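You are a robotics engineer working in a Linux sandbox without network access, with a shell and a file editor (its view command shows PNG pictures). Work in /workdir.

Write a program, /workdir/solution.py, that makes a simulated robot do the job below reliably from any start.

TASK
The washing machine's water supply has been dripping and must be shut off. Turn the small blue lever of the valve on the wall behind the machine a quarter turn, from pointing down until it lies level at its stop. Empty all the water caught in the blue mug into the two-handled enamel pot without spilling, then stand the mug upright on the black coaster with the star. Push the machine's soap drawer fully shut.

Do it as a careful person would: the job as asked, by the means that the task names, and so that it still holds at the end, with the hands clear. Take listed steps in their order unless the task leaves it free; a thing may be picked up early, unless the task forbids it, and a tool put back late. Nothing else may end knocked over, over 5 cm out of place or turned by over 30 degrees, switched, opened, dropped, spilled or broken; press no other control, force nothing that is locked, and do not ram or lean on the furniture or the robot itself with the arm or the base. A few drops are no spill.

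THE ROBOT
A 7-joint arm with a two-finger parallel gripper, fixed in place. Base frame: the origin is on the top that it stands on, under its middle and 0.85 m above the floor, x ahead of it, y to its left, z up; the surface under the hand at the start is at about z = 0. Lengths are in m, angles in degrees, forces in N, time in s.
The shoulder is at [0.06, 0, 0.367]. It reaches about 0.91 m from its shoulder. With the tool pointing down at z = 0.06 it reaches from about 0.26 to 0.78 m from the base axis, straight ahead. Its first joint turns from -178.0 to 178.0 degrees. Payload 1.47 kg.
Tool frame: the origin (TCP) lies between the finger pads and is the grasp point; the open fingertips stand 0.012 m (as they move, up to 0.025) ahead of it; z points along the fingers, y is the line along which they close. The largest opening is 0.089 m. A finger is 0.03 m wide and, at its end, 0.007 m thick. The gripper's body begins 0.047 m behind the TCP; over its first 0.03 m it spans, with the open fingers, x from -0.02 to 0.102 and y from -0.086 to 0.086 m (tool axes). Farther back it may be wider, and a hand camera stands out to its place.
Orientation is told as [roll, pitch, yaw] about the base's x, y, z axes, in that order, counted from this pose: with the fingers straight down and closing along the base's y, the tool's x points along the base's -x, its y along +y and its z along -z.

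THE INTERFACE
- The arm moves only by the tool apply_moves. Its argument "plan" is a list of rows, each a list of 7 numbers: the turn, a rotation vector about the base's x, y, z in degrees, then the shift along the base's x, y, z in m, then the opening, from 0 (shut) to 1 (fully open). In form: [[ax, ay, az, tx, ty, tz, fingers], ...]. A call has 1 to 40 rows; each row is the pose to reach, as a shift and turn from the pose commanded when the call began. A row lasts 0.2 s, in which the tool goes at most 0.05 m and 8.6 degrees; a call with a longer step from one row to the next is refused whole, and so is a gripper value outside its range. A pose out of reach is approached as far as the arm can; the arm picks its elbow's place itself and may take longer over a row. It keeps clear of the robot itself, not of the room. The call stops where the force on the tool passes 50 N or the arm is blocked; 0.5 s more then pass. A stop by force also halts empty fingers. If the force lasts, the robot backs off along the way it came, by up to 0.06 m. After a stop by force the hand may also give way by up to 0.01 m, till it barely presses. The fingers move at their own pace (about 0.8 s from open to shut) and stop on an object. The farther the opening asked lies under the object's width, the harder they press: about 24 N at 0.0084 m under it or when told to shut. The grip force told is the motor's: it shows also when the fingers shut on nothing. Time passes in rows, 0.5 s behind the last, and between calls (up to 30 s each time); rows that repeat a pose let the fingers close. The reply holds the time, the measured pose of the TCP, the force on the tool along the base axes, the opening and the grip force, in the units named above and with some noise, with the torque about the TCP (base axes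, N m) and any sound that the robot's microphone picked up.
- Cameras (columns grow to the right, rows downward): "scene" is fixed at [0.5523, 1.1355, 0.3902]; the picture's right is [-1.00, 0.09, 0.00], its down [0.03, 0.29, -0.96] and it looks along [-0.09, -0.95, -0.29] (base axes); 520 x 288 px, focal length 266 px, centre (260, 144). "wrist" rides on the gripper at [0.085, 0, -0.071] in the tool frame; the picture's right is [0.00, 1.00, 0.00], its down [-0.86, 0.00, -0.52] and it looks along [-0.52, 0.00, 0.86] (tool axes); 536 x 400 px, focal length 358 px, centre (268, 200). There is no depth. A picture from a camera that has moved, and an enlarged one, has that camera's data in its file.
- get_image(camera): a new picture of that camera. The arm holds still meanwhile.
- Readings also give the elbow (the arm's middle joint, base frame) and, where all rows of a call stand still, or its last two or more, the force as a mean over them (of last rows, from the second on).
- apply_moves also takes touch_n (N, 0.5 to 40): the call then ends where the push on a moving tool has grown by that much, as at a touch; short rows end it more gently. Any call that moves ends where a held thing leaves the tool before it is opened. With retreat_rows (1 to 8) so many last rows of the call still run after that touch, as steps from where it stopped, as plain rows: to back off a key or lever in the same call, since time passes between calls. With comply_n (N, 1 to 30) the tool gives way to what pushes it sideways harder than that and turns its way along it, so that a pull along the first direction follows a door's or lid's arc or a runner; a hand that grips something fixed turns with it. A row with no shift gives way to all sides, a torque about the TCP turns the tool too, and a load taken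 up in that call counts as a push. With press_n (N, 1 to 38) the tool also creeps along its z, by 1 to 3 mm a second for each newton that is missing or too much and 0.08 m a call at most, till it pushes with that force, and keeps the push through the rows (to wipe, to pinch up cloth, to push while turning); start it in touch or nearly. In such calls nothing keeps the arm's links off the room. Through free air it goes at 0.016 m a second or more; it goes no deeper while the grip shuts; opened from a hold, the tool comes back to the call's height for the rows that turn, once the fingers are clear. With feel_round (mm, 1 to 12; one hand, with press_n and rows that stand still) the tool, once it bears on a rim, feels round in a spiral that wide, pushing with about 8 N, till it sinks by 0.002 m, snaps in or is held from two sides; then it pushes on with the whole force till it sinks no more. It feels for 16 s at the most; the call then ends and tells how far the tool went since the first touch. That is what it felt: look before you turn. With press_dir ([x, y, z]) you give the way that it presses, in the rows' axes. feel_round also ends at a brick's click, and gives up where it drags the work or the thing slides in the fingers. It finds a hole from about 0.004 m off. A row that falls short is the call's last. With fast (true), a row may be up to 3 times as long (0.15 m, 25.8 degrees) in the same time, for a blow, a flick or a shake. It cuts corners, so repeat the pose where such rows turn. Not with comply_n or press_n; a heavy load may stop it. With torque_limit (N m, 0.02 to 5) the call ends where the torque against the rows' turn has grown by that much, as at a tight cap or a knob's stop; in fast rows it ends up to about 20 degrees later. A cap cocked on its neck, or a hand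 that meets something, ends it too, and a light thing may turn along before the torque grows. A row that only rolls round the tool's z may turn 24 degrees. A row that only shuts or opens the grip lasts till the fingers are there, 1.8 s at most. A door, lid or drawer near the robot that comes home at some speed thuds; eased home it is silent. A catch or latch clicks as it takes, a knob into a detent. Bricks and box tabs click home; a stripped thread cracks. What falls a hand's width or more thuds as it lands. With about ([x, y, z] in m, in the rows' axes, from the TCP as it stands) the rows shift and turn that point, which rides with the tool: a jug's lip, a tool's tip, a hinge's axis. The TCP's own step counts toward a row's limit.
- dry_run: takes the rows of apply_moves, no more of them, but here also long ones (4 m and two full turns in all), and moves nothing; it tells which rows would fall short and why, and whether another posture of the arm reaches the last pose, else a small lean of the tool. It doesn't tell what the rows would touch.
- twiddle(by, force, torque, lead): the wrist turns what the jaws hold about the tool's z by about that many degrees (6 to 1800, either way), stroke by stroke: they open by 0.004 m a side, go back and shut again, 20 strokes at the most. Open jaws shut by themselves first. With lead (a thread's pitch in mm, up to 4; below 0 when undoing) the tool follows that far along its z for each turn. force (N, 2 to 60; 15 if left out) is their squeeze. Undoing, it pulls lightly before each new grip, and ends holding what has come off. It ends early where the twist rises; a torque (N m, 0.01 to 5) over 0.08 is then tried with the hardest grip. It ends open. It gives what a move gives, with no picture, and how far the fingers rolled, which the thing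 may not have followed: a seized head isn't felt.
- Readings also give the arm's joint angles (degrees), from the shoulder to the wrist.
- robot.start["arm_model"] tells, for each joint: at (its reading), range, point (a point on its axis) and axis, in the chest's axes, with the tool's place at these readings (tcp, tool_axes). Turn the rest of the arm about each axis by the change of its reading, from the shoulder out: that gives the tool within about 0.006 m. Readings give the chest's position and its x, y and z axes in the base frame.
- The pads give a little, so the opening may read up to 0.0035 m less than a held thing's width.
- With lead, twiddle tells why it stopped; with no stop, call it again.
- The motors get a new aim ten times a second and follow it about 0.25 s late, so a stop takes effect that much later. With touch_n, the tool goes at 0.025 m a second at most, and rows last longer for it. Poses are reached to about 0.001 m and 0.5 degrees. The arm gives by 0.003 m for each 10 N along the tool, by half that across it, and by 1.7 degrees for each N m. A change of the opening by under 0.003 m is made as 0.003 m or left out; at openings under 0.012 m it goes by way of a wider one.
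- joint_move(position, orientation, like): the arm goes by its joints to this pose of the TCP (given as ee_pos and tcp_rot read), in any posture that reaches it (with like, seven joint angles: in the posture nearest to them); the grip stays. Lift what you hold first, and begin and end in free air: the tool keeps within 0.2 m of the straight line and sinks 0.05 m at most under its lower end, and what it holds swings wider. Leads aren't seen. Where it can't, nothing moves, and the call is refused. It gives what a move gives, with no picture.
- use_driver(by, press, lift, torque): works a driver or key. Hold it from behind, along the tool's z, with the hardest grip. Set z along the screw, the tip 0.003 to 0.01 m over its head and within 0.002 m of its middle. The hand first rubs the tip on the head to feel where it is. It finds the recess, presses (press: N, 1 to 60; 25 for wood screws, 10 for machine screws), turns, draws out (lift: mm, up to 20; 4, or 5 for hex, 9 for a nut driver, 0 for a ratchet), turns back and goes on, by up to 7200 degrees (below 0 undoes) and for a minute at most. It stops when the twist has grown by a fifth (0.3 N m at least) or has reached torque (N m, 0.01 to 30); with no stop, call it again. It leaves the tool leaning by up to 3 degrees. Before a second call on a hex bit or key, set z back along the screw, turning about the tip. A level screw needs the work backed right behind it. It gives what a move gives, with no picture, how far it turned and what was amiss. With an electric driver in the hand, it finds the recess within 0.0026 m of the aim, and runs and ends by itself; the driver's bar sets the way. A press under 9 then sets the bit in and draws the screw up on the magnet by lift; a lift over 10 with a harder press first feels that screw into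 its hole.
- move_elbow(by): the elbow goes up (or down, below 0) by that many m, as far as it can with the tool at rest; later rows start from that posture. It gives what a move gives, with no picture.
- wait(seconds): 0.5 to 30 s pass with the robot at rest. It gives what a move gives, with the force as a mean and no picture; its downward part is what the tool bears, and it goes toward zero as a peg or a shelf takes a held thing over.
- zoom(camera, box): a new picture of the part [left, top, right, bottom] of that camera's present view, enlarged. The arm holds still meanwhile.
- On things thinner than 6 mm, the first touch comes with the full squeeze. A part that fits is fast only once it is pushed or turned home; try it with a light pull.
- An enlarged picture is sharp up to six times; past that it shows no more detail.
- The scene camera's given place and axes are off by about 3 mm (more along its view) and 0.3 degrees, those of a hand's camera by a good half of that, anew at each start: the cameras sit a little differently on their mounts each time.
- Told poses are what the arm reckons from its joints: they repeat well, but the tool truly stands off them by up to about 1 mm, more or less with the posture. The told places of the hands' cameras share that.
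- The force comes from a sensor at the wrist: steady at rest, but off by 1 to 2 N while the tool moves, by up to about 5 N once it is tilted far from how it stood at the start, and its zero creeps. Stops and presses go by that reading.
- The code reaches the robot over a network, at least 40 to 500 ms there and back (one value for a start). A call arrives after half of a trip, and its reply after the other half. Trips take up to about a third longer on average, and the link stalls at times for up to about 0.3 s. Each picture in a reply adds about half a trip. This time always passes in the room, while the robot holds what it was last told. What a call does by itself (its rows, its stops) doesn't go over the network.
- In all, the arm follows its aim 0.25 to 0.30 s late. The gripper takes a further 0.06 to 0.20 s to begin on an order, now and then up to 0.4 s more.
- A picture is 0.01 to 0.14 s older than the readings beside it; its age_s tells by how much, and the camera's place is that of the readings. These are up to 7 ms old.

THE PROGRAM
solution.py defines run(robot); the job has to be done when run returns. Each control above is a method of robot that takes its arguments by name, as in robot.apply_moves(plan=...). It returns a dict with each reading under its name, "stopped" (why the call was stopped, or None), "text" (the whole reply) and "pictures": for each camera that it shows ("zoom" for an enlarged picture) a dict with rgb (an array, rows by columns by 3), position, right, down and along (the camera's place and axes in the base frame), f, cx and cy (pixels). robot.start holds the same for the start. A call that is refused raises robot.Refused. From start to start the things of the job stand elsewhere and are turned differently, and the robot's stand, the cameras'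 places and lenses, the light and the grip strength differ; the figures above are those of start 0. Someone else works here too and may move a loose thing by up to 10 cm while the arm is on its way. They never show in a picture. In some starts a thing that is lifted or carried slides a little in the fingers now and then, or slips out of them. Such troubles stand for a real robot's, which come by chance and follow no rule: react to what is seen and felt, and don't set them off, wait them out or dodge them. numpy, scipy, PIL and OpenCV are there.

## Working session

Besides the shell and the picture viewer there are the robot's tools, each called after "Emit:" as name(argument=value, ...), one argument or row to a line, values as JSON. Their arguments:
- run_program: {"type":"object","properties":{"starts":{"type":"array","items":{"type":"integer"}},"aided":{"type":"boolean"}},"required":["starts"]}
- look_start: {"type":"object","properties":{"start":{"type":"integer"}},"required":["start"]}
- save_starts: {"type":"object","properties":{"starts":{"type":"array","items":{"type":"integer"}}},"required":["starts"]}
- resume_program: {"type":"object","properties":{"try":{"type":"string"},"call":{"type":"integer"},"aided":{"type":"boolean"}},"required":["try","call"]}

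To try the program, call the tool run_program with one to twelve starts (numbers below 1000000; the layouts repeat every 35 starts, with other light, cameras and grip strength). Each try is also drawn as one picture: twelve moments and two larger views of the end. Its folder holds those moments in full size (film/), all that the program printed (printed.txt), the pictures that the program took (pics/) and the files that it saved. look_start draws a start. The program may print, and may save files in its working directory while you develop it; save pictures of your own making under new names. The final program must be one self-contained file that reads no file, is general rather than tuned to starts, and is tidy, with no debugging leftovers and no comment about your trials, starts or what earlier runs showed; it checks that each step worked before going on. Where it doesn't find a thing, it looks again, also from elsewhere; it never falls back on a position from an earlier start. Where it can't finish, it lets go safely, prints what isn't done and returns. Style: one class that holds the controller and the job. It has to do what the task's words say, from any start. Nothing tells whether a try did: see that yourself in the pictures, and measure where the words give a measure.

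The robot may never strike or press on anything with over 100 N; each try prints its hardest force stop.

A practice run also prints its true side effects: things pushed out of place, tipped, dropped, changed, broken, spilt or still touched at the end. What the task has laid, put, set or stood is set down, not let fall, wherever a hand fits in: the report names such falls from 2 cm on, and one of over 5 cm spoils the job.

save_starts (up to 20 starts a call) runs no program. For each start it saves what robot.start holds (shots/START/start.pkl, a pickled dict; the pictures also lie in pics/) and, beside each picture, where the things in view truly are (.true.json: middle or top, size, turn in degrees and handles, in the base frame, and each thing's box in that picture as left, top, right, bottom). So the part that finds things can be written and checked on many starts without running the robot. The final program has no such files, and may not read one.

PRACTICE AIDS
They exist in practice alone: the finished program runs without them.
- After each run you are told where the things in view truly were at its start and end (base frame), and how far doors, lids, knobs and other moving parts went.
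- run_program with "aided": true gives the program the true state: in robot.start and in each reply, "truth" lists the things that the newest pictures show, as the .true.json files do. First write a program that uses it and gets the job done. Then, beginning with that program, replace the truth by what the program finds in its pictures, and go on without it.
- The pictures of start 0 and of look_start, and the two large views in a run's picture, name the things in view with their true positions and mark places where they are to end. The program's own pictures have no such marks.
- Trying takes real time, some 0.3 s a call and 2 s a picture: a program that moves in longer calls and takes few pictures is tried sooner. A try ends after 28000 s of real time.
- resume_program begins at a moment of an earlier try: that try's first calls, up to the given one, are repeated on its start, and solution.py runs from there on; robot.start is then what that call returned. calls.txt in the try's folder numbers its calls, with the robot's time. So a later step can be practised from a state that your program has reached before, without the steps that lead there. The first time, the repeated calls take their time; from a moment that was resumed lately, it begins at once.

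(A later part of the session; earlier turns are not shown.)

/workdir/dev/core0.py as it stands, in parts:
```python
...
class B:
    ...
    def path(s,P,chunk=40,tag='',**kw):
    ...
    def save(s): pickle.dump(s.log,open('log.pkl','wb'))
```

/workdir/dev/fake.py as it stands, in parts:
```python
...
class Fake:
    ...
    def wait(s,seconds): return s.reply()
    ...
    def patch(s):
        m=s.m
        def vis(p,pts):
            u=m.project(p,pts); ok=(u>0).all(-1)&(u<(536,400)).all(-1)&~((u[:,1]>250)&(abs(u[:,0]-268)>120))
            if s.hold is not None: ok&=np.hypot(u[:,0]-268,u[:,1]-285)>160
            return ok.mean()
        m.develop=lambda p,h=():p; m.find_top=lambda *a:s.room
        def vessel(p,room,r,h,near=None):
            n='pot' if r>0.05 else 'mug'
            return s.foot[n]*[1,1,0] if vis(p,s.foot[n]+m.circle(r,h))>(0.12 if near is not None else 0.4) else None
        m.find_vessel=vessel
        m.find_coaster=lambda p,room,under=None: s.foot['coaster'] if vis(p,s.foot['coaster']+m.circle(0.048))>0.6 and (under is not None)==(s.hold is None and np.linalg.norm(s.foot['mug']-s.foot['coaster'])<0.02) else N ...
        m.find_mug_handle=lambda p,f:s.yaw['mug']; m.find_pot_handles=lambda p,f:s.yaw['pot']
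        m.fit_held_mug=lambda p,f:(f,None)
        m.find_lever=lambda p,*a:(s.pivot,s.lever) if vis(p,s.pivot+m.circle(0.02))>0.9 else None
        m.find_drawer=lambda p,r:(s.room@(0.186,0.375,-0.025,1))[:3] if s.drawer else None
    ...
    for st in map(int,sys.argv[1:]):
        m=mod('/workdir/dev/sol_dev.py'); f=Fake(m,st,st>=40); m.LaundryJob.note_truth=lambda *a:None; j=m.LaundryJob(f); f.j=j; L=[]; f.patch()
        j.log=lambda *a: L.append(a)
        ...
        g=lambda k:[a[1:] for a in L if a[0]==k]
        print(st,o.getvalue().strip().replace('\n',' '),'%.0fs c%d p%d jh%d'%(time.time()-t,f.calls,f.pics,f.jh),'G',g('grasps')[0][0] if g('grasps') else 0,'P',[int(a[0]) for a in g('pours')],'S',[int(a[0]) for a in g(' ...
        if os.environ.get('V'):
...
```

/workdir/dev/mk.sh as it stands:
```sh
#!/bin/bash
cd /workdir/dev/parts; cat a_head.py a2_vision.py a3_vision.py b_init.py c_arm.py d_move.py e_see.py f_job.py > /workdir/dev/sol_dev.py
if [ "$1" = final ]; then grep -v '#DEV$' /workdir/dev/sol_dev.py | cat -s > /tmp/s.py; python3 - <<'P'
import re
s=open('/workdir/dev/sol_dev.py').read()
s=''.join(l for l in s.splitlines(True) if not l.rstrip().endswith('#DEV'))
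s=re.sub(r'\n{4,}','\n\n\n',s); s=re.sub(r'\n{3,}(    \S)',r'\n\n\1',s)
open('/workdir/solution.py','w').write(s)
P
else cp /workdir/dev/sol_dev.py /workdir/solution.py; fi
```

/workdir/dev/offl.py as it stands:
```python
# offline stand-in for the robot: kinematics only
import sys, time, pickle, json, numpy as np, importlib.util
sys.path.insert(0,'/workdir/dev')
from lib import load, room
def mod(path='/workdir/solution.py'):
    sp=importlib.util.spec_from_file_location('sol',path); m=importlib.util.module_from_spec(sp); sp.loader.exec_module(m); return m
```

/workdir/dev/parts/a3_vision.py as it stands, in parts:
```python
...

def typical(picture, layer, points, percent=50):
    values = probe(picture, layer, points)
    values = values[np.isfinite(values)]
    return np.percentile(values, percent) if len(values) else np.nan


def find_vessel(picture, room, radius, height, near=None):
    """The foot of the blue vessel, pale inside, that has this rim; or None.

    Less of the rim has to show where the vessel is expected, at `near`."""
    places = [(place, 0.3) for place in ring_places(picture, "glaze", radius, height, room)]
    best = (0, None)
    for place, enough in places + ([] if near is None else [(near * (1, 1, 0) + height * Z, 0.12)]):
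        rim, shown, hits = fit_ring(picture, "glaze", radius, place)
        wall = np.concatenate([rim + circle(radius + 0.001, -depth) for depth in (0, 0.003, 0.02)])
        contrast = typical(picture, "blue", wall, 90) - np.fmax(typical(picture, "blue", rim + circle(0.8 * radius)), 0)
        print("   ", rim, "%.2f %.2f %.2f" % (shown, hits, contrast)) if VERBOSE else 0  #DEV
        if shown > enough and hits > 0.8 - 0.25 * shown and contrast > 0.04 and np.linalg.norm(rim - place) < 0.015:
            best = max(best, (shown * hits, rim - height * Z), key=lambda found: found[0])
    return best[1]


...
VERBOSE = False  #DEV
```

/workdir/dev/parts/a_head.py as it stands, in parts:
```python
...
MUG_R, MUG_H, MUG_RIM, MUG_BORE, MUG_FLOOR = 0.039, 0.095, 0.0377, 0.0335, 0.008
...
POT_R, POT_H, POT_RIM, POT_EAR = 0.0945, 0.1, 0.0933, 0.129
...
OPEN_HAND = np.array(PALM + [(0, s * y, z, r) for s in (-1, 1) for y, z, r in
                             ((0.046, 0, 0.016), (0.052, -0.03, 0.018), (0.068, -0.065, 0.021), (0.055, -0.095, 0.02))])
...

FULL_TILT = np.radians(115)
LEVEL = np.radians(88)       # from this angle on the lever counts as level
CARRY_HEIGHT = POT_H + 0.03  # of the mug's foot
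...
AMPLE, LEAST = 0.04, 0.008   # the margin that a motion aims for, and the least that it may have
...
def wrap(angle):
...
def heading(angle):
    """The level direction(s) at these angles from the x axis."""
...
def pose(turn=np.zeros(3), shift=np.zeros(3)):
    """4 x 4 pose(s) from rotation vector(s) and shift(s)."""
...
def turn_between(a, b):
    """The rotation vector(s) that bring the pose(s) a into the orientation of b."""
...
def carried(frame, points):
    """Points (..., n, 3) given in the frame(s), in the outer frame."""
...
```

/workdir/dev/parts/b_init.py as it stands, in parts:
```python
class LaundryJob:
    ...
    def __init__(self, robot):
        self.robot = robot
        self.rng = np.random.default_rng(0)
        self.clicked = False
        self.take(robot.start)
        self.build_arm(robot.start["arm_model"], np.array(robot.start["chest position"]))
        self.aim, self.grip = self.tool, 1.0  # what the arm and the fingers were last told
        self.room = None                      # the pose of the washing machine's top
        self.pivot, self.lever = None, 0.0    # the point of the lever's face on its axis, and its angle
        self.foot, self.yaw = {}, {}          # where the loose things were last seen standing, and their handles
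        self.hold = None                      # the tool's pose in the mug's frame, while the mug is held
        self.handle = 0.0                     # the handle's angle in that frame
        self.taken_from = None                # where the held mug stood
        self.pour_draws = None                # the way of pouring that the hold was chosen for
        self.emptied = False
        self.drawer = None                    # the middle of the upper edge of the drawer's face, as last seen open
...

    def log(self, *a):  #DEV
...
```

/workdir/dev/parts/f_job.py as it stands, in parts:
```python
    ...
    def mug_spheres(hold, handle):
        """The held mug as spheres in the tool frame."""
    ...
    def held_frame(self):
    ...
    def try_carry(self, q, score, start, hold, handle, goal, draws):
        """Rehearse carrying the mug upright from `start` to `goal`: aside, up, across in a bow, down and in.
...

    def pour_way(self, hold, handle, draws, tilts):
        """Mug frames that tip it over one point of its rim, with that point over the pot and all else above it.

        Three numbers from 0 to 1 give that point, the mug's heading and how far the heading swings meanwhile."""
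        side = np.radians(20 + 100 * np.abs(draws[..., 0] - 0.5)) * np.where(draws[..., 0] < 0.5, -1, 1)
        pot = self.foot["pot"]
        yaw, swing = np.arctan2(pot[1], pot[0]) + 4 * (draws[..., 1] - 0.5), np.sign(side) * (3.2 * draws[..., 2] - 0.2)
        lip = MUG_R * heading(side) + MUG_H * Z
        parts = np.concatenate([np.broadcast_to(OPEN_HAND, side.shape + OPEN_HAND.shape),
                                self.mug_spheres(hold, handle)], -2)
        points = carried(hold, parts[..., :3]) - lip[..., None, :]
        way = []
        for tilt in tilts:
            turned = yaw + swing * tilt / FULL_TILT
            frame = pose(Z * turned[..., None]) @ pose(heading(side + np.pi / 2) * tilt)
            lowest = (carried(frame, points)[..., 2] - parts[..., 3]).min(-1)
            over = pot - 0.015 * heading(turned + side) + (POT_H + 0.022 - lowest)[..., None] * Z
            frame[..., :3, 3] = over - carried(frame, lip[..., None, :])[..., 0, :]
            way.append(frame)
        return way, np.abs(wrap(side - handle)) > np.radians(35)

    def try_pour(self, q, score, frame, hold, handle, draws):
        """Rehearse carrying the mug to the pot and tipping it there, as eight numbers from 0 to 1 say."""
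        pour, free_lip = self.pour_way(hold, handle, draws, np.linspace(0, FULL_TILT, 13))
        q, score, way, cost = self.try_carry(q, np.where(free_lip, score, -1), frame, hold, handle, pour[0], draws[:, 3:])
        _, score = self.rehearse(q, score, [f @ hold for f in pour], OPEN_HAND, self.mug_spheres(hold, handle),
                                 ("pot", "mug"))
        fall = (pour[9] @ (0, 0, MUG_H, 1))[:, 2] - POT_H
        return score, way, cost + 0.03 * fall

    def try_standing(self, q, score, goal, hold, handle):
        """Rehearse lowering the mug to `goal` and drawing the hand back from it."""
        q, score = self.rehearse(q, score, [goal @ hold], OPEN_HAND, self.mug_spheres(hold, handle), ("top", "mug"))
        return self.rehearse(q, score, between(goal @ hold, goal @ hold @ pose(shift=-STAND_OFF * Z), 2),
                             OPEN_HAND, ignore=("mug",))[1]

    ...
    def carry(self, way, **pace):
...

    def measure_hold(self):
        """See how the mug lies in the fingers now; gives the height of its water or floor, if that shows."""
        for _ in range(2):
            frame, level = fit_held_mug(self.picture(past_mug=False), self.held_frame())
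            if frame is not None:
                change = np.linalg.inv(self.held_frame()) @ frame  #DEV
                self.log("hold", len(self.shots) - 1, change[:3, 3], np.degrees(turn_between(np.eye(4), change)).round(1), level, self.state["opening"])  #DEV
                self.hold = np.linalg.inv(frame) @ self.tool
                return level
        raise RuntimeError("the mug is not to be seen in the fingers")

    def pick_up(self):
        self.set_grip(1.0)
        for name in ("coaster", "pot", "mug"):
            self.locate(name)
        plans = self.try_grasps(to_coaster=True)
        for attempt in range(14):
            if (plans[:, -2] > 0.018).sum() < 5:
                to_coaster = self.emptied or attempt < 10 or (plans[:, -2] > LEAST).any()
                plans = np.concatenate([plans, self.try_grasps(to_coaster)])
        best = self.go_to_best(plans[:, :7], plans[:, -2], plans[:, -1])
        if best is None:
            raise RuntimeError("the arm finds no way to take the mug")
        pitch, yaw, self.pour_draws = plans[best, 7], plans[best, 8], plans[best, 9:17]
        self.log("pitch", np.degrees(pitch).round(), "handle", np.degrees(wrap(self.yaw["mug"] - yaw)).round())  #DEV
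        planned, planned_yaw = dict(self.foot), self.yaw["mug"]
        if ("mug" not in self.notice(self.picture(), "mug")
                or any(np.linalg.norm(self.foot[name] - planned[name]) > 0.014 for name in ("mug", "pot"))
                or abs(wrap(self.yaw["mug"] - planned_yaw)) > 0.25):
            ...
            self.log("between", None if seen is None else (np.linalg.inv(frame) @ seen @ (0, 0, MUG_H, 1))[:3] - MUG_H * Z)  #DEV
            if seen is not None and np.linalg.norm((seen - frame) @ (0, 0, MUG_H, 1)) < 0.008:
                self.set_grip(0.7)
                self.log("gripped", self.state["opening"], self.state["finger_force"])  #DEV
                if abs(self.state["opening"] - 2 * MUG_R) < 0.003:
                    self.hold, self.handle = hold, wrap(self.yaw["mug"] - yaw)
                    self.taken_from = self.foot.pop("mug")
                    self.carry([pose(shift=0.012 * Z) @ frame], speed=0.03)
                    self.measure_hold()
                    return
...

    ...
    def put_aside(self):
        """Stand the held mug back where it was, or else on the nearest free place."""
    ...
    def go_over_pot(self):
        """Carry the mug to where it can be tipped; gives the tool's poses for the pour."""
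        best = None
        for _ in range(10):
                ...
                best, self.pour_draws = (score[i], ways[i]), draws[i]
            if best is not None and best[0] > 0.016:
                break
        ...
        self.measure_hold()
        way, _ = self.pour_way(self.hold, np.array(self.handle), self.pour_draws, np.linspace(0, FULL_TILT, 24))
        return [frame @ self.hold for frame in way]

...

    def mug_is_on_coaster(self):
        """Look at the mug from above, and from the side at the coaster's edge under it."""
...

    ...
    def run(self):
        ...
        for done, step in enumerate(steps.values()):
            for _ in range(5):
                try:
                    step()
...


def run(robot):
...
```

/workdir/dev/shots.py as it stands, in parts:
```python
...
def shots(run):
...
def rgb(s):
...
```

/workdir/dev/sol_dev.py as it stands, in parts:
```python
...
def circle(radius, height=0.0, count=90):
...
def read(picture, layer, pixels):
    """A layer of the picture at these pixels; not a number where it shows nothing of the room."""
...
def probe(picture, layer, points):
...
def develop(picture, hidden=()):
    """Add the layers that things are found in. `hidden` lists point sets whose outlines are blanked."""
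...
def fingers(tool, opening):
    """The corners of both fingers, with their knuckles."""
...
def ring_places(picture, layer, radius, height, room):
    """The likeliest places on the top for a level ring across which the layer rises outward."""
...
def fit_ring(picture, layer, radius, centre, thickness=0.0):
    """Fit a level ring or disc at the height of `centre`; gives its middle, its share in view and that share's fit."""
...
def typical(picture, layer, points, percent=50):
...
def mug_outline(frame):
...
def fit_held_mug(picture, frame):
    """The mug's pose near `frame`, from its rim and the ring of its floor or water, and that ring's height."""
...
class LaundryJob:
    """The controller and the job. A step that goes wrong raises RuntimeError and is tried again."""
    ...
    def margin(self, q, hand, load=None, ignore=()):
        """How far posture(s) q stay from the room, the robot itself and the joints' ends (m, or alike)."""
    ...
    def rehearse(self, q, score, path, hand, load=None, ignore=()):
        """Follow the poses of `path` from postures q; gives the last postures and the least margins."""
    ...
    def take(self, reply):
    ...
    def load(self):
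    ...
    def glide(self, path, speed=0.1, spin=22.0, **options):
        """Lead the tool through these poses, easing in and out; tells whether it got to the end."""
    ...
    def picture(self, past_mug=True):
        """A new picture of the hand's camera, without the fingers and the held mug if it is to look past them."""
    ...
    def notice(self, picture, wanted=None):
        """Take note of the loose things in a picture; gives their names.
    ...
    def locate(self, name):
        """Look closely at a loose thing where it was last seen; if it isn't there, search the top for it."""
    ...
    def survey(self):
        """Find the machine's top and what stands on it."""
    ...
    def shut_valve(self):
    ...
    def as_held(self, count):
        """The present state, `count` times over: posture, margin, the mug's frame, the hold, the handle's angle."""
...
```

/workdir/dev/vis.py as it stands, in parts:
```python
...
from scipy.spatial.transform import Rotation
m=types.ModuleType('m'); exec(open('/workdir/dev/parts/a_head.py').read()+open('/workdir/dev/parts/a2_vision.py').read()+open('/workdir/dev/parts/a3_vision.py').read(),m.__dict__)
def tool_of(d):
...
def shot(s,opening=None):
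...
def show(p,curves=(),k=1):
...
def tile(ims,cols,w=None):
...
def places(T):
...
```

```bash
cd /workdir && cat runs/014_start60/dev.txt | cut -c1-200; cd dev; python3 shots.py 014 4 320 zoom; ./mk.sh
```

```text
  181 start off [-0.0011  0.0005 -0.0002] [-0.2899 -0.2126 -0.5082]
  187 40 [ 0.1  0.4 -3.9] [-0.14  0.    0.01] [0.376, -0.462, 0.05] [-1.1  3.6  0. ] [-34.  25. -17. 107.  -3.  61.  52.] [ 0.3693 -0.3977  0.1961]
  193 55 [ 0.1  0.4 -3.6] [-0.1  -0.06  0.02] [0.376, -0.462, 0.05] [-1.1 19.   0.1] [-39.  32. -13.  96.  -4.  74.  26.] [ 0.3469 -0.4071  0.1904]
  198 70 [ 0.2  0.9 -3.8] [-0.14 -0.05  0.07] [0.376, -0.462, 0.05] [-0.7 18.7  0.2] [-39.  42. -12.  85. -13.  85.   6.] [ 0.3327 -0.4257  0.1813]
  203 80 [ 1.2 -0.1 -0.9] [-0.12 -0.05  0.09] [0.376, -0.462, 0.05] [-0.3 18.3  0.3] [-37.  48. -11.  79. -22.  89.  -5.] [ 0.3308 -0.44    0.173 ]
  208 90 [-1.   1.7 -0.4] [0.   0.07 0.03] [0.376, -0.462, 0.05] [-0.4 17.7  0.3] [-33.  52. -12.  78. -32.  89. -14.] [ 0.3327 -0.4539  0.1636]
  213 100 [ 0.6  0.9 -3.1] [ 0.01 -0.12  0.08] [0.376, -0.462, 0.05] [-0.4 28.8  0.3] [-28.  50. -14.  84. -44.  87. -18.] [ 0.3397 -0.4643  0.1828]
  218 110 [ 0.2  0.6 -2.8] [ 0.08 -0.13  0.05] [0.376, -0.462, 0.05] [-0.8 29.5  0.2] [-24.  47. -14.  93. -58.  84. -19.] [ 0.3495 -0.4702  0.2019]
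  222 115 [ 0.4  0.3 -2.8] [ 0.1  -0.1  -0.02] [0.376, -0.462, 0.05] [-0.8 29.6  0.2] [-21.  45. -15.  99. -66.  82. -18.] [ 0.3539 -0.4715  0.2111]
  227 100 [ 0.3  0.9 -2.7] [ 0.01 -0.11  0.1 ] [0.376, -0.462, 0.05] [-0.5 29.5  0.3] [-29.  50. -13.  84. -45.  88. -18.] [ 0.3398 -0.464   0.1826]
  231 lag [-0.0008  0.0012 -0.0023] [1.3, -2.1, 4.2]
  232 85 [ 1.1 -1.9  4.1] [-0.16  0.12  0.16] [0.37, -0.463, 0.05] [ 0.3 22.4  0.5] [-35.  50. -11.  78. -28.  90.  -9.] [ 0.3321 -0.4485  0.1704]
  238 70 [ 0.1  0.5 -2.7] [-0.09 -0.09  0.05] [0.369, -0.463, 0.05] [ 0.4 22.   0.5] [-39.  42. -12.  84. -13.  85.   6.] [ 0.3334 -0.4264  0.181 ]
  244 50 [ 0.1  0.7 -2.9] [-0.13 -0.04  0.02] [0.369, -0.463, 0.05] [ 0.3 22.4  0.5] [-37.  29. -15. 101.  -3.  69.  34.] [ 0.3535 -0.4025  0.1927]
  251 25 [ 0.5  0.8 -2.6] [-0.1   0.02  0.01] [0.369, -0.463, 0.05] [ 0.  22.7  0.4] [-25.  25. -21. 108.  -9.  56.  84.] [ 0.3938 -0.3999  0.198 ]
  258 0 [ 0.4  0.7 -2.4] [-0.06 -0.06  0.05] [0.369, -0.463, 0.05] [-0.2 23.   0.3] [-17.  48. -30.  79.  -9.  79. 126.] [ 0.4205 -0.4284  0.1915]Traceback (most recent call last):
  File "/workdir/dev/shots.py", line 14, in <module>
    S=shots(sys.argv[1]); cols=int(sys.argv[2]); w=int(sys.argv[3]); tags=sys.argv[4:]
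  File "/workdir/dev/shots.py", line 8, in shots
    assert s['cam'] in f,(s['cam'],f)
           ^^^^^^^^^^^^^
AssertionError: ('zoom', '/workdir/runs/014_start60/pics/134_wrist.png')
```

View /workdir/dev/m.png

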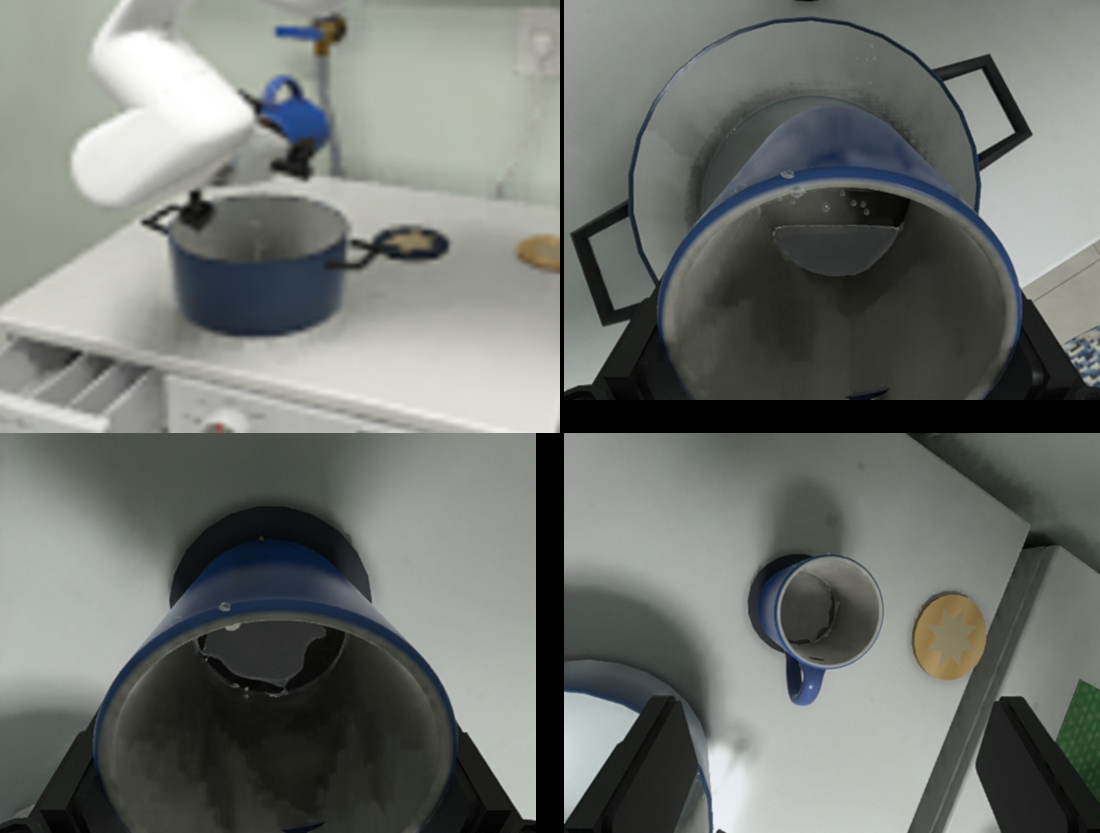

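```bash
cd /workdir && python3 - <<'P'
import glob
from PIL import Image
fs=sorted(glob.glob('runs/014_start60/pics/*zoom*.png')); print(len(fs),Image.open(fs[0]).size)
fs=[fs[i] for i in (0,1,3,4,7,9)]
W=Image.new('RGB',(1200,600))
for k,f in enumerate(fs):
    im=Image.open(f).convert('RGB'); w,h=im.size; W.paste(im.crop((int(w*.1),0,int(w*.1)+h*4//3,h)).resize((400,300)),(k%3*400,k//3*300))
W.save('dev/m.png')
P
```

```text
14 (520, 288)
```

View /workdir/dev/m.png

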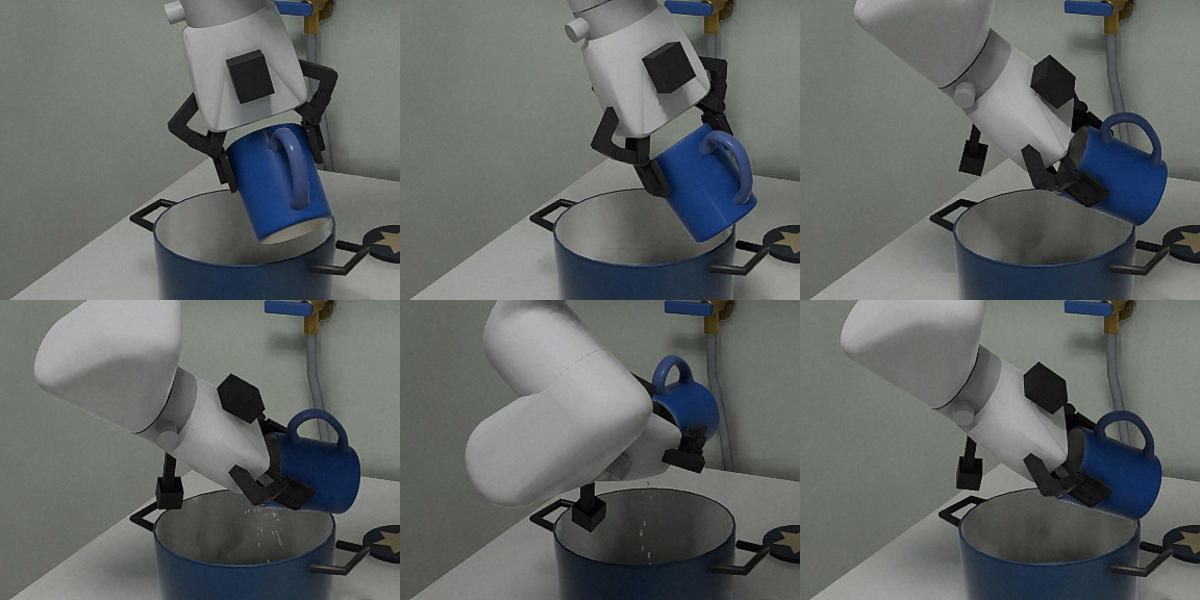

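```bash
cd /workdir/dev && cat > t_ves.py <<'P'
import sys,glob,pickle; sys.path.insert(0,'/workdir/dev')
from vis import *
from multiprocessing import Pool
def one(run):
    out=[]; S=SH.shots(run); R=S[-1]['room']
    for i,s in enumerate(S):
        if s['cam']!='wrist' or 'measure_hold' in s['tag'] or not s['truth']: continue
        hid=m.fingers(s['tool'],s['opening'])
        if s['hold'] is not None: hid.append(m.mug_outline(s['tool']@np.linalg.inv(s['hold'])))
        p=m.develop(SH.rgb(s),hid); T=places(s['truth'])
        for n,r,h in (('pot',m.POT_RIM,m.POT_H),('mug',m.MUG_RIM,m.MUG_H+0.004)):
            if n=='mug' and s['hold'] is not None or n not in T: continue
            pl=m.ring_places(p,'glaze',r,h,R)+([T[n]+h*m.Z, T[n]+h*m.Z+(0.04,0.02,0), T[n]+h*m.Z+(-0.03,-0.06,0)] if n=='pot' else [])
            for k,place in enumerate(pl):
                rim,shown,hits=m.fit_ring(p,'glaze',r,place)
                if shown>0.12 and hits>0.8-0.25*shown and np.linalg.norm(rim-place)<0.015:
                    wall=np.concatenate([rim+m.circle(r+0.001,-d) for d in (0,0.003,0.02)])
                    inner=m.typical(p,'blue',rim+m.circle(0.8*r))
                    c=m.typical(p,'blue',wall,90)-np.fmax(inner,0)
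                    band=np.stack([m.probe(p,'blue',rim+m.circle(r+d,-e)) for d,e in ((0,0),(0.0007,0),(0.0014,0),(0.002,0.003),(0.001,0.02))])
                    c2=np.nanpercentile(np.nanmax(band,0),75)-inner
                    out.append((run[14:],i,n,k,np.linalg.norm((rim-T[n])[:2]),shown,hits,c,c2,inner))
    return out
if __name__=='__main__':
    O=sum(Pool(2).map(one,glob.glob('/workdir/runs/01[023]_*')),[]); pickle.dump(O,open('/tmp/ves.pkl','wb'))
    for n in ('pot','mug'):
        A=np.array([o[4:] for o in O if o[2]==n]); t=A[:,0]<0.02
        print(n,'true',t.sum(),'c pct',np.nanpercentile(A[t,3],[0,2,10,50]).round(2),'c2',np.nanpercentile(A[t,4],[0,2,10,50]).round(2),'inner',np.nanpercentile(A[t,5],[0,50,100]).round(2))
        F=[o for o in O if o[2]==n and o[4]>=0.02 and (o[5]>0.3 or o[3]>=5)]; print(' false',len(F))
        for o in sorted(F,key=lambda o:-np.nan_to_num(o[8]))[:10]: print('  ',o[:4],np.round(o[4:],2))
P
OMP_NUM_THREADS=1 python3 t_ves.py
```

```text
pot true 239 c pct [-0.    0.01  0.02  0.3 ] c2 [0.01 0.01 0.05 0.32] inner [-0.02 -0.01  0.09]
 false 0
mug true 131 c pct [-0.    0.04  0.26  0.51] c2 [0.07 0.11 0.35 0.58] inner [-0.1  -0.06  0.04]
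 false 40
   ('012_start32', 9, 'mug', 0) [ 0.24  0.41  1.   -0.01  0.54 -0.55]
   ('013_start66', 2, 'mug', 0) [ 0.24  0.59  1.   -0.02  0.54 -0.56]
   ('010_start0', 1, 'mug', 1) [ 0.23  0.6   1.   -0.02  0.54 -0.55]
   ('012_start12', 9, 'mug', 0) [ 0.33  0.62  1.   -0.01  0.53 -0.54]
   ('013_start42', 2, 'mug', 1) [ 0.2   0.64  1.   -0.02  0.53 -0.55]
   ('013_start60', 10, 'mug', 1) [ 0.19  0.39  1.   -0.01  0.53 -0.54]
   ('013_start60', 34, 'mug', 1) [ 0.18  0.43  1.   -0.01  0.53 -0.54]
   ('013_start60', 20, 'mug', 1) [ 0.19  0.43  1.   -0.01  0.53 -0.54]
   ('013_start54', 1, 'mug', 0) [ 0.26  0.5   1.   -0.02  0.53 -0.54]
   ('013_start60', 28, 'mug', 1) [ 0.17  0.63  1.   -0.02  0.52 -0.54]
```

```bash
cd /workdir/dev && python3 - <<'P'
import pickle,numpy as np
O=pickle.load(open('/tmp/ves.pkl','rb'))
print([ (o[:4],np.round(o[4:],2)) for o in O if o[4]>=0.02 and not o[9]<-0.25])
print([ (o[:4],np.round(o[4:],2)) for o in O if o[4]<0.02 and not o[7]>0.04 and o[6]<0.95])
P
```

```text
[(('012_start33', 23, 'mug', 0), array([0.38, 0.12, 0.91, 0.45, 0.46, 0.05])), (('012_start12', 1, 'mug', 2), array([ 0.37,  1.  ,  0.61,  0.37,  0.38, -0.  ])), (('013_start63', 6, 'mug', 0), array([ 0.47,  0.19,  0.76,  0.17,  0.2 , -0.01]))]
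[(('012_start32', 15, 'pot', 0), array([ 0.  ,  0.51,  0.93,  0.02,  0.05, -0.  ])), (('012_start32', 15, 'pot', 5), array([ 0.  ,  0.51,  0.93,  0.02,  0.05, -0.  ]))]
```

```bash
cd /workdir/dev && python3 - <<'P'
import pickle,numpy as np
O=pickle.load(open('/tmp/ves.pkl','rb'))
print([ (o[:4],np.round(o[5:7],2).tolist()) for o in O if o[4]<0.02 and o[6]<0.85 and o[3]<6])
P
python3 - <<'P'
p='/workdir/dev/parts/a3_vision.py'; s=open(p).read()
a=s.index('        wall = np.concatenate([rim + circle(radius + 0.001, -depth)'); b=s.index('            best = max(best, (shown * hits, rim - height * Z)')
s=s[:a]+'''        tint = typical(picture, "blue", rim + circle(0.8 * radius))
        print("   ", rim, "%.2f %.2f %.2f" % (shown, hits, tint)) if VERBOSE else 0  #DEV
        if shown > enough and hits > 0.85 - 0.15 * shown and tint > -0.25 and np.linalg.norm(rim - place) < 0.015:
'''+s[b:]
s=s.replace('''def typical(picture, layer, points, percent=50):
    values = probe(picture, layer, points)
    values = values[np.isfinite(values)]
    return np.percentile(values, percent) if len(values) else np.nan''','''def typical(picture, layer, points):
    values = probe(picture, layer, points)
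    return np.nanmedian(values) if np.isfinite(values).any() else np.nan''')
open(p,'w').write(s)
P
cat t_ring.py | head -30; sed -n 40,52p vis.py | cut -c1-200
```

```text
[(('013_start51', 15, 'pot', 0), [0.4, 0.83]), (('013_start51', 15, 'pot', 5), [0.4, 0.83]), (('013_start60', 18, 'mug', 0), [1.0, 0.78]), (('013_start60', 30, 'mug', 1), [0.68, 0.74]), (('013_start60', 32, 'mug', 0), [1.0, 0.81]), (('013_start60', 57, 'mug', 0), [1.0, 0.73]), (('012_start12', 24, 'pot', 0), [0.23, 0.76]), (('012_start12', 24, 'pot', 5), [0.23, 0.76]), (('012_start12', 26, 'mug', 0), [1.0, 0.79]), (('010_start0', 21, 'mug', 0), [1.0, 0.79]), (('012_start18', 21, 'mug', 0), [1.0, 0.78]), (('012_start18', 25, 'mug', 0), [1.0, 0.8]), (('013_start42', 15, 'pot', 0), [0.39, 0.83]), (('013_start42', 15, 'pot', 5), [0.39, 0.77]), (('013_start42', 23, 'pot', 5), [0.14, 0.85]), (('013_start48', 1, 'pot', 5), [0.32, 0.83]), (('013_start48', 1, 'mug', 1), [1.0, 0.78]), (('013_start63', 21, 'mug', 0), [1.0, 0.74])]
from vis import *
from collections import Counter
C=Counter(); E={}
for name,p,T,R in dataset(False):
    P=places(T); out=[]; kind='scene' if name[-1]=='s' else 'wrist'
    for k,r,h,f in (('mug',0.0377,0.095,lambda:m.find_vessel(p,R,0.0377,0.099)),('pot',0.0933,0.1,lambda:m.find_vessel(p,R,0.0933,0.1)),('coaster',0.048,0.008,lambda:m.find_coaster(p,R))):
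        g=f()
        if k not in P:
            if g is not None: out.append(f'{k} unknown truth')
            continue
        vis=np.isfinite(m.probe(p,'light',P[k]+m.circle(r,h))).mean()
        if g is None:
            if vis>0.6: C[kind,k,'miss']+=1; out.append(f'{k} miss {vis:.2f}') if kind=='wrist' else 0
        else:
            e=np.linalg.norm((g-P[k])[:2])
            if e>(0.035 if kind=='scene' else 0.012): out.append(f'{k} WRONG {e:.3f} vis {vis:.2f}'); C[kind,k,'wrong']+=1
            else: C[kind,k,'ok']+=1; E.setdefault((kind,k),[]).append(e)
    if out: print(name,out)
print(sorted(C.items())); print({k:np.percentile(v,[50,95]).round(4) for k,v in E.items()})
        d,T,sc,wr=start(s); R=m.pose(shift=0.007*true_room(T)[:3,1])@true_room(T)
        if scene: yield f'{s}s',sc,T,R
        yield f'{s}w',wr,T,R
    for run in RUNS:
        for i,s in enumerate(SH.shots(run)):
            if s['tag'].startswith(tags): T=s['truth']; R=m.pose(shift=0.007*true_room(T)[:3,1])@true_room(T); yield f"{run[9:]}/{i}{s['tag']}",shot(s),T,R
```

```bash
cd /workdir/dev && OMP_NUM_THREADS=1 python3 t_ring.py | cut -c1-250; cat > /tmp/v.py <<'P'
import sys; sys.path.insert(0,'/workdir/dev')
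from vis import *
S=SH.shots('012_start12'); s=S[1]; p=shot(s); R=S[-1]['room']
cs=[(m.fit_ring(p,'glaze',m.MUG_RIM,pl)[0]+m.circle(m.MUG_RIM),(255,0,0)) for pl in m.ring_places(p,'glaze',m.MUG_RIM,0.099,R)[:3]]
tile([show(p,cs)],1)
P
python3 /tmp/v.py
```

```text
1w ['mug miss 1.00']
0/9top2 ['mug miss 1.00']
[(('wrist', 'coaster', 'ok'), 39), (('wrist', 'mug', 'miss'), 2), (('wrist', 'mug', 'ok'), 53), (('wrist', 'pot', 'ok'), 49)]
{('wrist', 'mug'): array([0.0029, 0.0058]), ('wrist', 'pot'): array([0.0026, 0.0045]), ('wrist', 'coaster'): array([0.0024, 0.0051])}
```

View /workdir/dev/m.png

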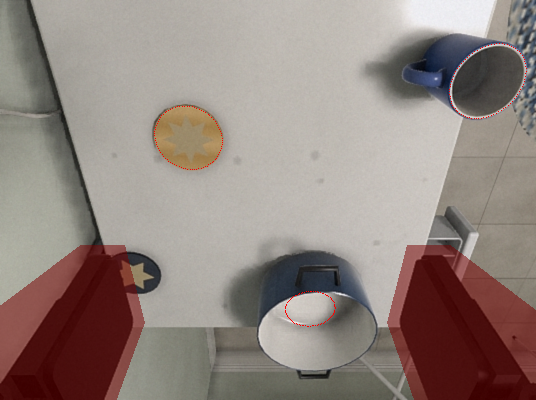

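```bash
cd /workdir/dev && python3 - <<'P'
p='parts/f_job.py'; s=open(p).read()
def rep(a,b):
    global s
    assert s.count(a)==1,(s.count(a),a)
    s=s.replace(a,b)
def cut(a,b,new):
    global s
    i=s.index(a); j=s.index(b,i); s=s[:i]+new+s[j:]
cut('    def pour_way(','    def try_standing(','''    def pour_way(self, hold, handle, draws, tilts):
        """Mug frames that tip it over one point of its rim, with that point over the pot and all else above it.

        Three numbers from 0 to 1 give that point, the mug's heading and how far the heading swings meanwhile.
        Also gives that point's angle from the way the fingers point."""
        side = np.radians(25 + 46 * np.sqrt(np.abs(2 * draws[..., 0] - 1))) * np.where(draws[..., 0] < 0.5, -1, 1)
        pot = self.foot["pot"]
        yaw = np.arctan2(pot[1], pot[0]) + 4.6 * (draws[..., 1] - 0.5)
        swing = np.sign(side) * (3.2 * draws[..., 2] - 0.2)
        lip = MUG_R * heading(side) + MUG_H * Z
        parts = np.concatenate([np.broadcast_to(OPEN_HAND, side.shape + OPEN_HAND.shape),
                                self.mug_spheres(hold, handle) + (0, 0, 0, SAG)], -2)
        points = carried(hold, parts[..., :3]) - lip[..., None, :]
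        way = []
        for tilt in tilts:
            turned = yaw + swing * tilt / FULL_TILT
            frame = pose(Z * turned[..., None]) @ pose(heading(side + np.pi / 2) * np.radians(tilt))
            lowest = (carried(frame, points)[..., 2] - parts[..., 3]).min(-1)
            over = pot - 0.015 * heading(turned + side) + (POT_H + 0.022 - lowest)[..., None] * Z
            frame[..., :3, 3] = over - carried(frame, lip[..., None, :])[..., 0, :]
            way.append(frame)
        return way, side

    def try_pour(self, q, score, frame, hold, handle, draws):
        """Rehearse carrying the mug to the pot and tipping it there, as eight numbers from 0 to 1 say.

        Tipped sideways the mug rests on a finger; tipped forward it hangs by friction, which counts as less margin."""
        pour, side = self.pour_way(hold, handle, draws, np.linspace(0, FULL_TILT, 13))
        score = np.where(np.abs(wrap(side - handle)) > np.radians(35), np.minimum(score, 0.04 * (1.1 - np.cos(side))), -1)
        q, score, way, cost = self.try_carry(q, score, frame, hold, handle, pour[0], draws[:, 3:])
        _, score = self.rehearse(q, score, [f @ hold for f in pour], OPEN_HAND, self.mug_spheres(hold, handle))
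        fall = (pour[9] @ (0, 0, MUG_H, 1))[:, 2] - POT_H
        return score, way, cost + 0.03 * fall

''')
rep('''        _, score = self.rehearse(q, score, [f @ hold for f in pour], OPEN_HAND, self.mug_spheres(hold, handle))
''','''        _, score = self.rehearse(q, score, [f @ hold for f in pour], OPEN_HAND, self.mug_spheres(hold, handle), ("mug",))
''')
cut('    def measure_hold(','    def pick_up(','''    def measure_hold(self):
        """See how the mug lies in the fingers now; gives the height of its water or floor, if that shows."""
        for _ in range(2):
            frame, level = fit_held_mug(self.picture(past_mug=False), self.held_frame())
            if frame is not None:
                old = self.hold  #DEV
                self.hold = np.linalg.inv(frame) @ self.tool @ pose(shift=self.eye_error)
                self.log("hold", len(self.shots) - 1, (old - self.hold)[:3, 3], np.degrees(turn_between(self.hold, old)).round(1), level, self.state["opening"])  #DEV
                return level
        raise RuntimeError("the mug is not to be seen in the fingers")

    def take_hold(self, hold, handle):
        """Take note of a new hold. The mug still stands, centred by the fingers, so the camera's error shows."""
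        self.hold, self.handle, self.eye_error = hold, handle, np.zeros(3)
        self.taken_from = self.foot.pop("mug")
        self.measure_hold()
        error = (hold - self.hold)[:3, 3] * (0, 1, 1)
        self.eye_error = error @ hold[:3, :3]
        self.hold = self.first_hold = pose(shift=error) @ self.hold

    def check_hold(self):
        """Stand the mug down, to be taken anew, if it has slid or turned too far in the fingers to be tipped."""
        if (np.linalg.norm((self.hold - self.first_hold)[:3, 3]) > 0.009
                or np.linalg.norm(turn_between(self.hold, self.first_hold)) > np.radians(10)):
            self.put_aside()
            raise RuntimeError("the mug has slid in the fingers")

''')
rep('''            if seen is not None and np.linalg.norm((seen - frame) @ (0, 0, MUG_H, 1)) < 0.008:
''','''            if seen is not None and np.linalg.norm((seen - frame) @ (0, 0, MUG_H, 1) * (1, 1, 0.4, 0)) < 0.008:
''')
rep('''                    self.hold, self.handle = hold, wrap(self.yaw["mug"] - yaw)
                    self.taken_from = self.foot.pop("mug")
                    self.carry([pose(shift=0.012 * Z) @ frame], speed=0.03)
''','''                    self.take_hold(hold, wrap(self.yaw["mug"] - yaw))
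                    self.carry([pose(shift=0.012 * Z) @ self.held_frame()], speed=0.03)
''')
rep('''"""Carry the mug to where it can be tipped; gives the tool's poses for the pour."""
        best = None''','''"""Carry the mug to where it can be tipped."""
        self.check_hold()
        best = None''')
rep('''best is not None and best[0] > 0.016''','''best is not None and best[0] > 0.018''')
cut('''        way, _ = self.pour_way(self.hold, np.array(self.handle), self.pour_draws, np.linspace(0, FULL_TILT, 24))''','    def mug_is_on_coaster(','''        self.check_hold()

    def tip(self, trail, tilt):
        """Tip the mug on to this tilt, as it now lies in the fingers. The trail has a pose for every 5 degrees."""
        way, _ = self.pour_way(self.hold, np.array(self.handle), self.pour_draws, range(5 * len(trail) - 5, tilt + 1, 5))
        path = [frame @ self.hold for frame in way]
        _, score = self.rehearse(self.q[None], np.array([AMPLE]), path, OPEN_HAND, self.load())
        self.log("tip", tilt, score[0])  #DEV
        if score[0] <= 0:
            raise RuntimeError("the arm can't tip the mug any farther")
        trail += path[1:]
        self.carry(way, spin=12)
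        self.measure_hold()

    def tip_back(self, trail):
        """Go back along the trail, higher where the mug now hangs lower."""
        load = self.load()
        last = np.argmin([np.linalg.norm(turn_between(self.tool, knot)) for knot in trail])
        lifts = [max(POT_H + 0.02 - (carried(knot, load[:, :3])[:, 2] - load[:, 3]).min(), 0) for knot in trail]
        self.glide([pose(shift=lift * Z) @ knot for lift, knot in zip(lifts, trail)][last::-1], spin=28)

    def pour(self):
        """Tip the mug over the pot till it has drained, once the pot is seen to be there, and bring it upright."""
        unmoved = False
        for _ in range(4):
            self.go_over_pot()
            planned, trail = self.foot["pot"], [self.aim]
            try:
                seen = "pot" in self.notice(self.picture())
                if not seen:
                    self.tip(trail, 20)
                    seen = "pot" in self.notice(self.picture())
                if np.linalg.norm(self.foot["pot"] - planned) < 0.02 and (seen or unmoved):
                    for tilt in (45, 80, FULL_TILT, FULL_TILT, FULL_TILT):
                        self.tip(trail, tilt)
                        if self.held_frame()[2, 2] < np.cos(np.radians(FULL_TILT - 7)):
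                            self.take(self.robot.wait(seconds=3))
                            return
                    raise RuntimeError("the mug turns in the fingers")
            finally:
                if self.hold is not None:
                    self.tip_back(trail)
            if not seen:
                self.locate("pot")
            unmoved = np.linalg.norm(self.foot["pot"] - planned) < 0.02
        raise RuntimeError("the pot is not to be seen under the mug")

    def empty_mug(self):
        if self.hold is None:
            self.pick_up()
        self.pour()
        level = self.measure_hold()
        if level is not None and level > MUG_FLOOR + 0.005:
            raise RuntimeError("there is still water in the mug")
        self.emptied = True

''')
rep('for _ in range(5):\n                try:','for _ in range(8):\n                try:')
open(p,'w').write(s)
p='parts/a_head.py'; s=open(p).read()
rep('FULL_TILT = np.radians(115)\n','FULL_TILT = 115              # of the mug, in degrees\nSAG = 0.012                  # room for the tipped mug to turn in the fingers\n')
open(p,'w').write(s)
p='parts/b_init.py'; s=open(p).read()
rep('''        self.handle = 0.0 ''','''        self.first_hold = None                # the same, when it was taken
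        self.eye_error = np.zeros(3)          # how far off the camera sees the held mug, in the tool frame
        self.handle = 0.0 ''')
open(p,'w').write(s)
P
./mk.sh; sed -i "s/m.fit_held_mug=lambda p,f:(f,None)/m.fit_held_mug=lambda p,f:(f if s.hold is None else s.tool()@np.linalg.inv(s.hold),None)/; s/'pour',\['%.3f'%a\[0\] for a in g('pour plan')\]/'pour',['%.3f'%a[0] for a in g('pour plan')],'tip %.3f'%min([a[1] for a in g('tip')]+[1])/" fake.py
export OMP_NUM_THREADS=1; (python3 -W ignore fake.py $(seq 0 2 34) > /tmp/a.txt &  python3 -W ignore fake.py $(seq 1 2 34) > /tmp/b.txt; wait); cat /tmp/a.txt /tmp/b.txt | sort -n | sed -E 's/ c[0-9]+ p[0-9]+//; s/P \[([0-9]+)[^]]*\]/P\1/; s/S \[([0-9]+)[^]]*\]/S\1/; s/ noway 0//' | cut -c1-200
```

```text
0 Done. 6s jh0 G 123 P77 S502 pitch [(52, -165)] pour ['0.022'] tip 0.022 carry 77:0.027 150:0.034
1 Done. 6s jh0 G 261 P280 S260 pitch [(21, -50)] pour ['0.024'] tip 0.034 carry 10:0.027 165:0.034
2 Done. 8s jh0 G 176 P24 S509 pitch [(42, 29)] pour ['0.021'] tip 0.021 carry 68:0.027 337:0.020
3 Done. 7s jh0 G 231 P145 S281 pitch [(35, -14)] pour ['0.022'] tip 0.022 carry 44:0.027 60:0.027
4 Done. 8s jh0 G 406 P140 S386 pitch [(34, -29)] pour ['0.019'] tip 0.022 carry 9:0.025 196:0.020
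5 Done. 9s jh0 G 132 P80 S472 pitch [(58, -145)] pour ['0.022'] tip 0.022 carry 81:0.027 18:0.035
6 Done. 7s jh0 G 195 P231 S398 pitch [(60, -49)] pour ['0.022'] tip 0.022 carry 114:0.027 313:0.035
7 Done. 9s jh12 G 249 P184 S411 pitch [(21, -9)] pour ['0.024'] tip 0.024 carry 14:0.027 0:-0.003 0:-0.013
8 Done. 11s jh0 G 175 P105 S387 pitch [(38, 24)] pour ['0.022'] tip 0.022 carry 80:0.027 251:0.035
9 Done. 7s jh0 G 154 P97 S326 pitch [(51, -167)] pour ['0.022'] tip 0.022 carry 62:0.027 9:0.025
10 ! the arm can't tip the mug over the pot with this hold Done. 17s jh0 G 59 P67 S545 pitch [(60, 172), (60, -170)] pour ['0.022'] tip 0.022 carry 111:0.012 72:0.026 362:0.032
11 Done. 6s jh0 G 216 P147 S359 pitch [(36, -42)] pour ['0.022'] tip 0.022 carry 64:0.027 185:0.035
12 Done. 23s jh0 G 248 P123 S2 pitch [(21, 45)] pour ['0.024'] tip 0.034 carry 14:0.027 3:0.019
13 Done. 7s jh7 G 112 P175 S235 pitch [(59, 159)] pour ['0.021'] tip 0.021 carry 85:0.027 0:-0.006 0:-0.001
14 Done. 8s jh0 G 174 P225 S549 pitch [(48, -179)] pour ['0.022'] tip 0.022 carry 193:0.027 243:0.030
15 Done. 7s jh0 G 205 P138 S352 pitch [(28, 22)] pour ['0.022'] tip 0.022 carry 11:0.027 73:0.033
16 ! the arm can't tip the mug over the pot with this hold ! the arm can't tip the mug over the pot with this hold Done. 30s jh0 G 20 P84 S144 pitch [(55, -156), (51, -156), (51, -175)] pour ['0.021']
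17 Done. 13s jh0 G 128 P113 S486 pitch [(57, -158)] pour ['0.021'] tip 0.013 carry 120:0.027 94:0.035
18 Done. 6s jh0 G 93 P114 S556 pitch [(41, 48)] pour ['0.022'] tip 0.022 carry 3:0.027 25:0.019
19 Done. 7s jh0 G 119 P185 S595 pitch [(53, 7)] pour ['0.022'] tip 0.022 carry 92:0.027 408:0.035
20 Done. 7s jh0 G 246 P139 S509 pitch [(41, 21)] pour ['0.022'] tip 0.022 carry 103:0.027 310:0.035
21 Done. 6s jh0 G 192 P78 S286 pitch [(30, -42)] pour ['0.021'] tip 0.020 carry 61:0.027 226:0.032
22 Done. 7s jh0 G 222 P132 S376 pitch [(33, 23)] pour ['0.022'] tip 0.022 carry 42:0.027 157:0.035
23 Done. 31s jh0 G 200 P136 S500 pitch [(50, -171)] pour ['0.017', '0.017'] tip 0.017 carry 119:0.027 96:0.026 387:0.035
24 Done. 7s jh0 G 315 P98 S1034 pitch [(39, -37)] pour ['0.022'] tip 0.022 carry 119:0.033 310:0.020
25 ! the arm can't tip the mug over the pot with this hold Done. 40s jh0 G 208 P194 S506 pitch [(57, -158), (53, -162)] pour ['0.009', '0.009'] tip 0.009 carry 224:0.012 129:0.027 138:0.027 249:0.029
26 Done. 8s jh0 G 86 P249 S327 pitch [(53, 176)] pour ['0.018'] tip 0.018 carry 129:0.027 12:0.033
27 ! the arm can't tip the mug over the pot with this hold Done. 16s jh0 G 114 P39 S396 pitch [(52, -157), (50, 173)] pour ['0.021'] tip 0.021 carry 304:0.012 182:0.027 426:0.020
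28 Done. 7s jh0 G 118 P60 S296 pitch [(53, 162)] pour ['0.022'] tip 0.022 carry 89:0.027 220:0.027
29 Done. 8s jh13 G 49 P341 S321 pitch [(56, -136)] pour ['0.022'] tip 0.022 carry 113:0.027 0:-0.003 0:-0.003
30 Done. 8s jh0 G 43 P118 S774 pitch [(48, 175)] pour ['0.022'] tip 0.022 carry 94:0.023 365:0.020
31 Done. 6s jh0 G 243 P49 S300 pitch [(30, 21)] pour ['0.022'] tip 0.022 carry 50:0.027 242:0.035
32 Done. 22s jh0 G 145 P8 S74 pitch [(27, 21)] pour ['0.022'] tip 0.022 carry 10:0.027 28:0.028
33 Done. 10s jh0 G 12 P6 S334 pitch [(50, -161)] pour ['0.019'] tip 0.017 carry 81:0.027 262:0.035
34 Done. 8s jh0 G 74 P19 S224 pitch [(52, -177)] pour ['0.018'] tip 0.013 carry 88:0.027 11:0.023
```

```bash
cd /workdir/dev && cat > /tmp/d.py <<'P'
import sys; sys.path.insert(0,'/workdir/dev')
from fake import *
np.set_printoptions(precision=3,suppress=True,linewidth=200)
st=int(sys.argv[1])
m=mod('/workdir/dev/sol_dev.py'); f=Fake(m,st,st>=40); m.LaundryJob.note_truth=lambda *a:None; j=m.LaundryJob(f); f.j=j; f.patch(); j.log=lambda *a:print(*a) if a[0] in('hold','pitch','at','between') and j.lever>1 else None
j.survey(); j.shut_valve(); j.pick_up()
print(j.pour_draws, np.degrees(j.q))
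o=j.rehearse
def r(q,score,path,*a,**k):
    out=[]
    for g in path: q,score=o(q,score,[g],*a,**k); out.append(score[0])
    print(np.array(out),np.degrees(q[0]).round()); return q,score
j.rehearse=r
j.try_pour(*j.as_held(1),j.pour_draws[None])
P
OMP_NUM_THREADS=1 python3 -W ignore /tmp/d.py 10 | tail -9;  OMP_NUM_THREADS=1 python3 -W ignore /tmp/d.py 27 | tail -9
```

```text
at margin 0.021 of 67 [  33.   35.    3.  115. -158.  -55.   26.]
pitch 60.0 handle 172.0
between [0. 0. 0.]
hold -1 [-0.004 -0.    -0.   ] [ -0.   0. 172.] None 0.078
hold -1 [ 0.    -0.001  0.   ] [-0.  0. -0.] None 0.078
[0.725 0.834 0.038 0.268 0.734 0.24  0.48  0.223] [  33.896   40.059    5.795  119.682 -154.71   -45.145   24.239]
[0.022 0.022 0.022 0.022] [  35.   28.    5.  122. -156.  -54.   29.]
[ 0.022  0.022  0.008 -0.008 -0.008 -0.008 -0.008 -0.008 -0.008 -0.008 -0.008 -0.008 -0.008 -0.008 -0.008 -0.008] [  44.   44.    9.   86. -179.  -79.   15.]
[-0.008 -0.008 -0.008 -0.008 -0.008 -0.008 -0.008 -0.008 -0.008 -0.008 -0.008 -0.008 -0.008] [  44.   44.    9.   86. -179.  -79.   15.]
at margin 0.020 of 39 [-26.  16.  -5. 134. -20.  65. 162.]
pitch 52.0 handle -157.0
between [0. 0. 0.]
hold -1 [-0.004  0.001 -0.   ] [  -0.     0.  -157.4] None 0.078
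hold -1 [0.    0.001 0.   ] [-0. -0.  0.] None 0.078
[0.784 0.363 0.366 0.592 0.473 0.405 0.182 0.304] [-28.499  19.562  -7.634 142.289 -24.383  52.888 164.046]
[0.024 0.024 0.024 0.024] [-28.   6.  -7. 143. -23.  66. 160.]
[ 0.024  0.024  0.024  0.024  0.024  0.013 -0.005 -0.005 -0.005 -0.005 -0.005 -0.005 -0.005 -0.005 -0.005 -0.005] [-59.  56. -21.  56.  17. 109. 177.]
[-0.005 -0.005 -0.005 -0.005 -0.005 -0.005 -0.005 -0.005 -0.005 -0.005 -0.005 -0.005 -0.005] [-59.  56. -21.  56.  17. 109. 177.]
```

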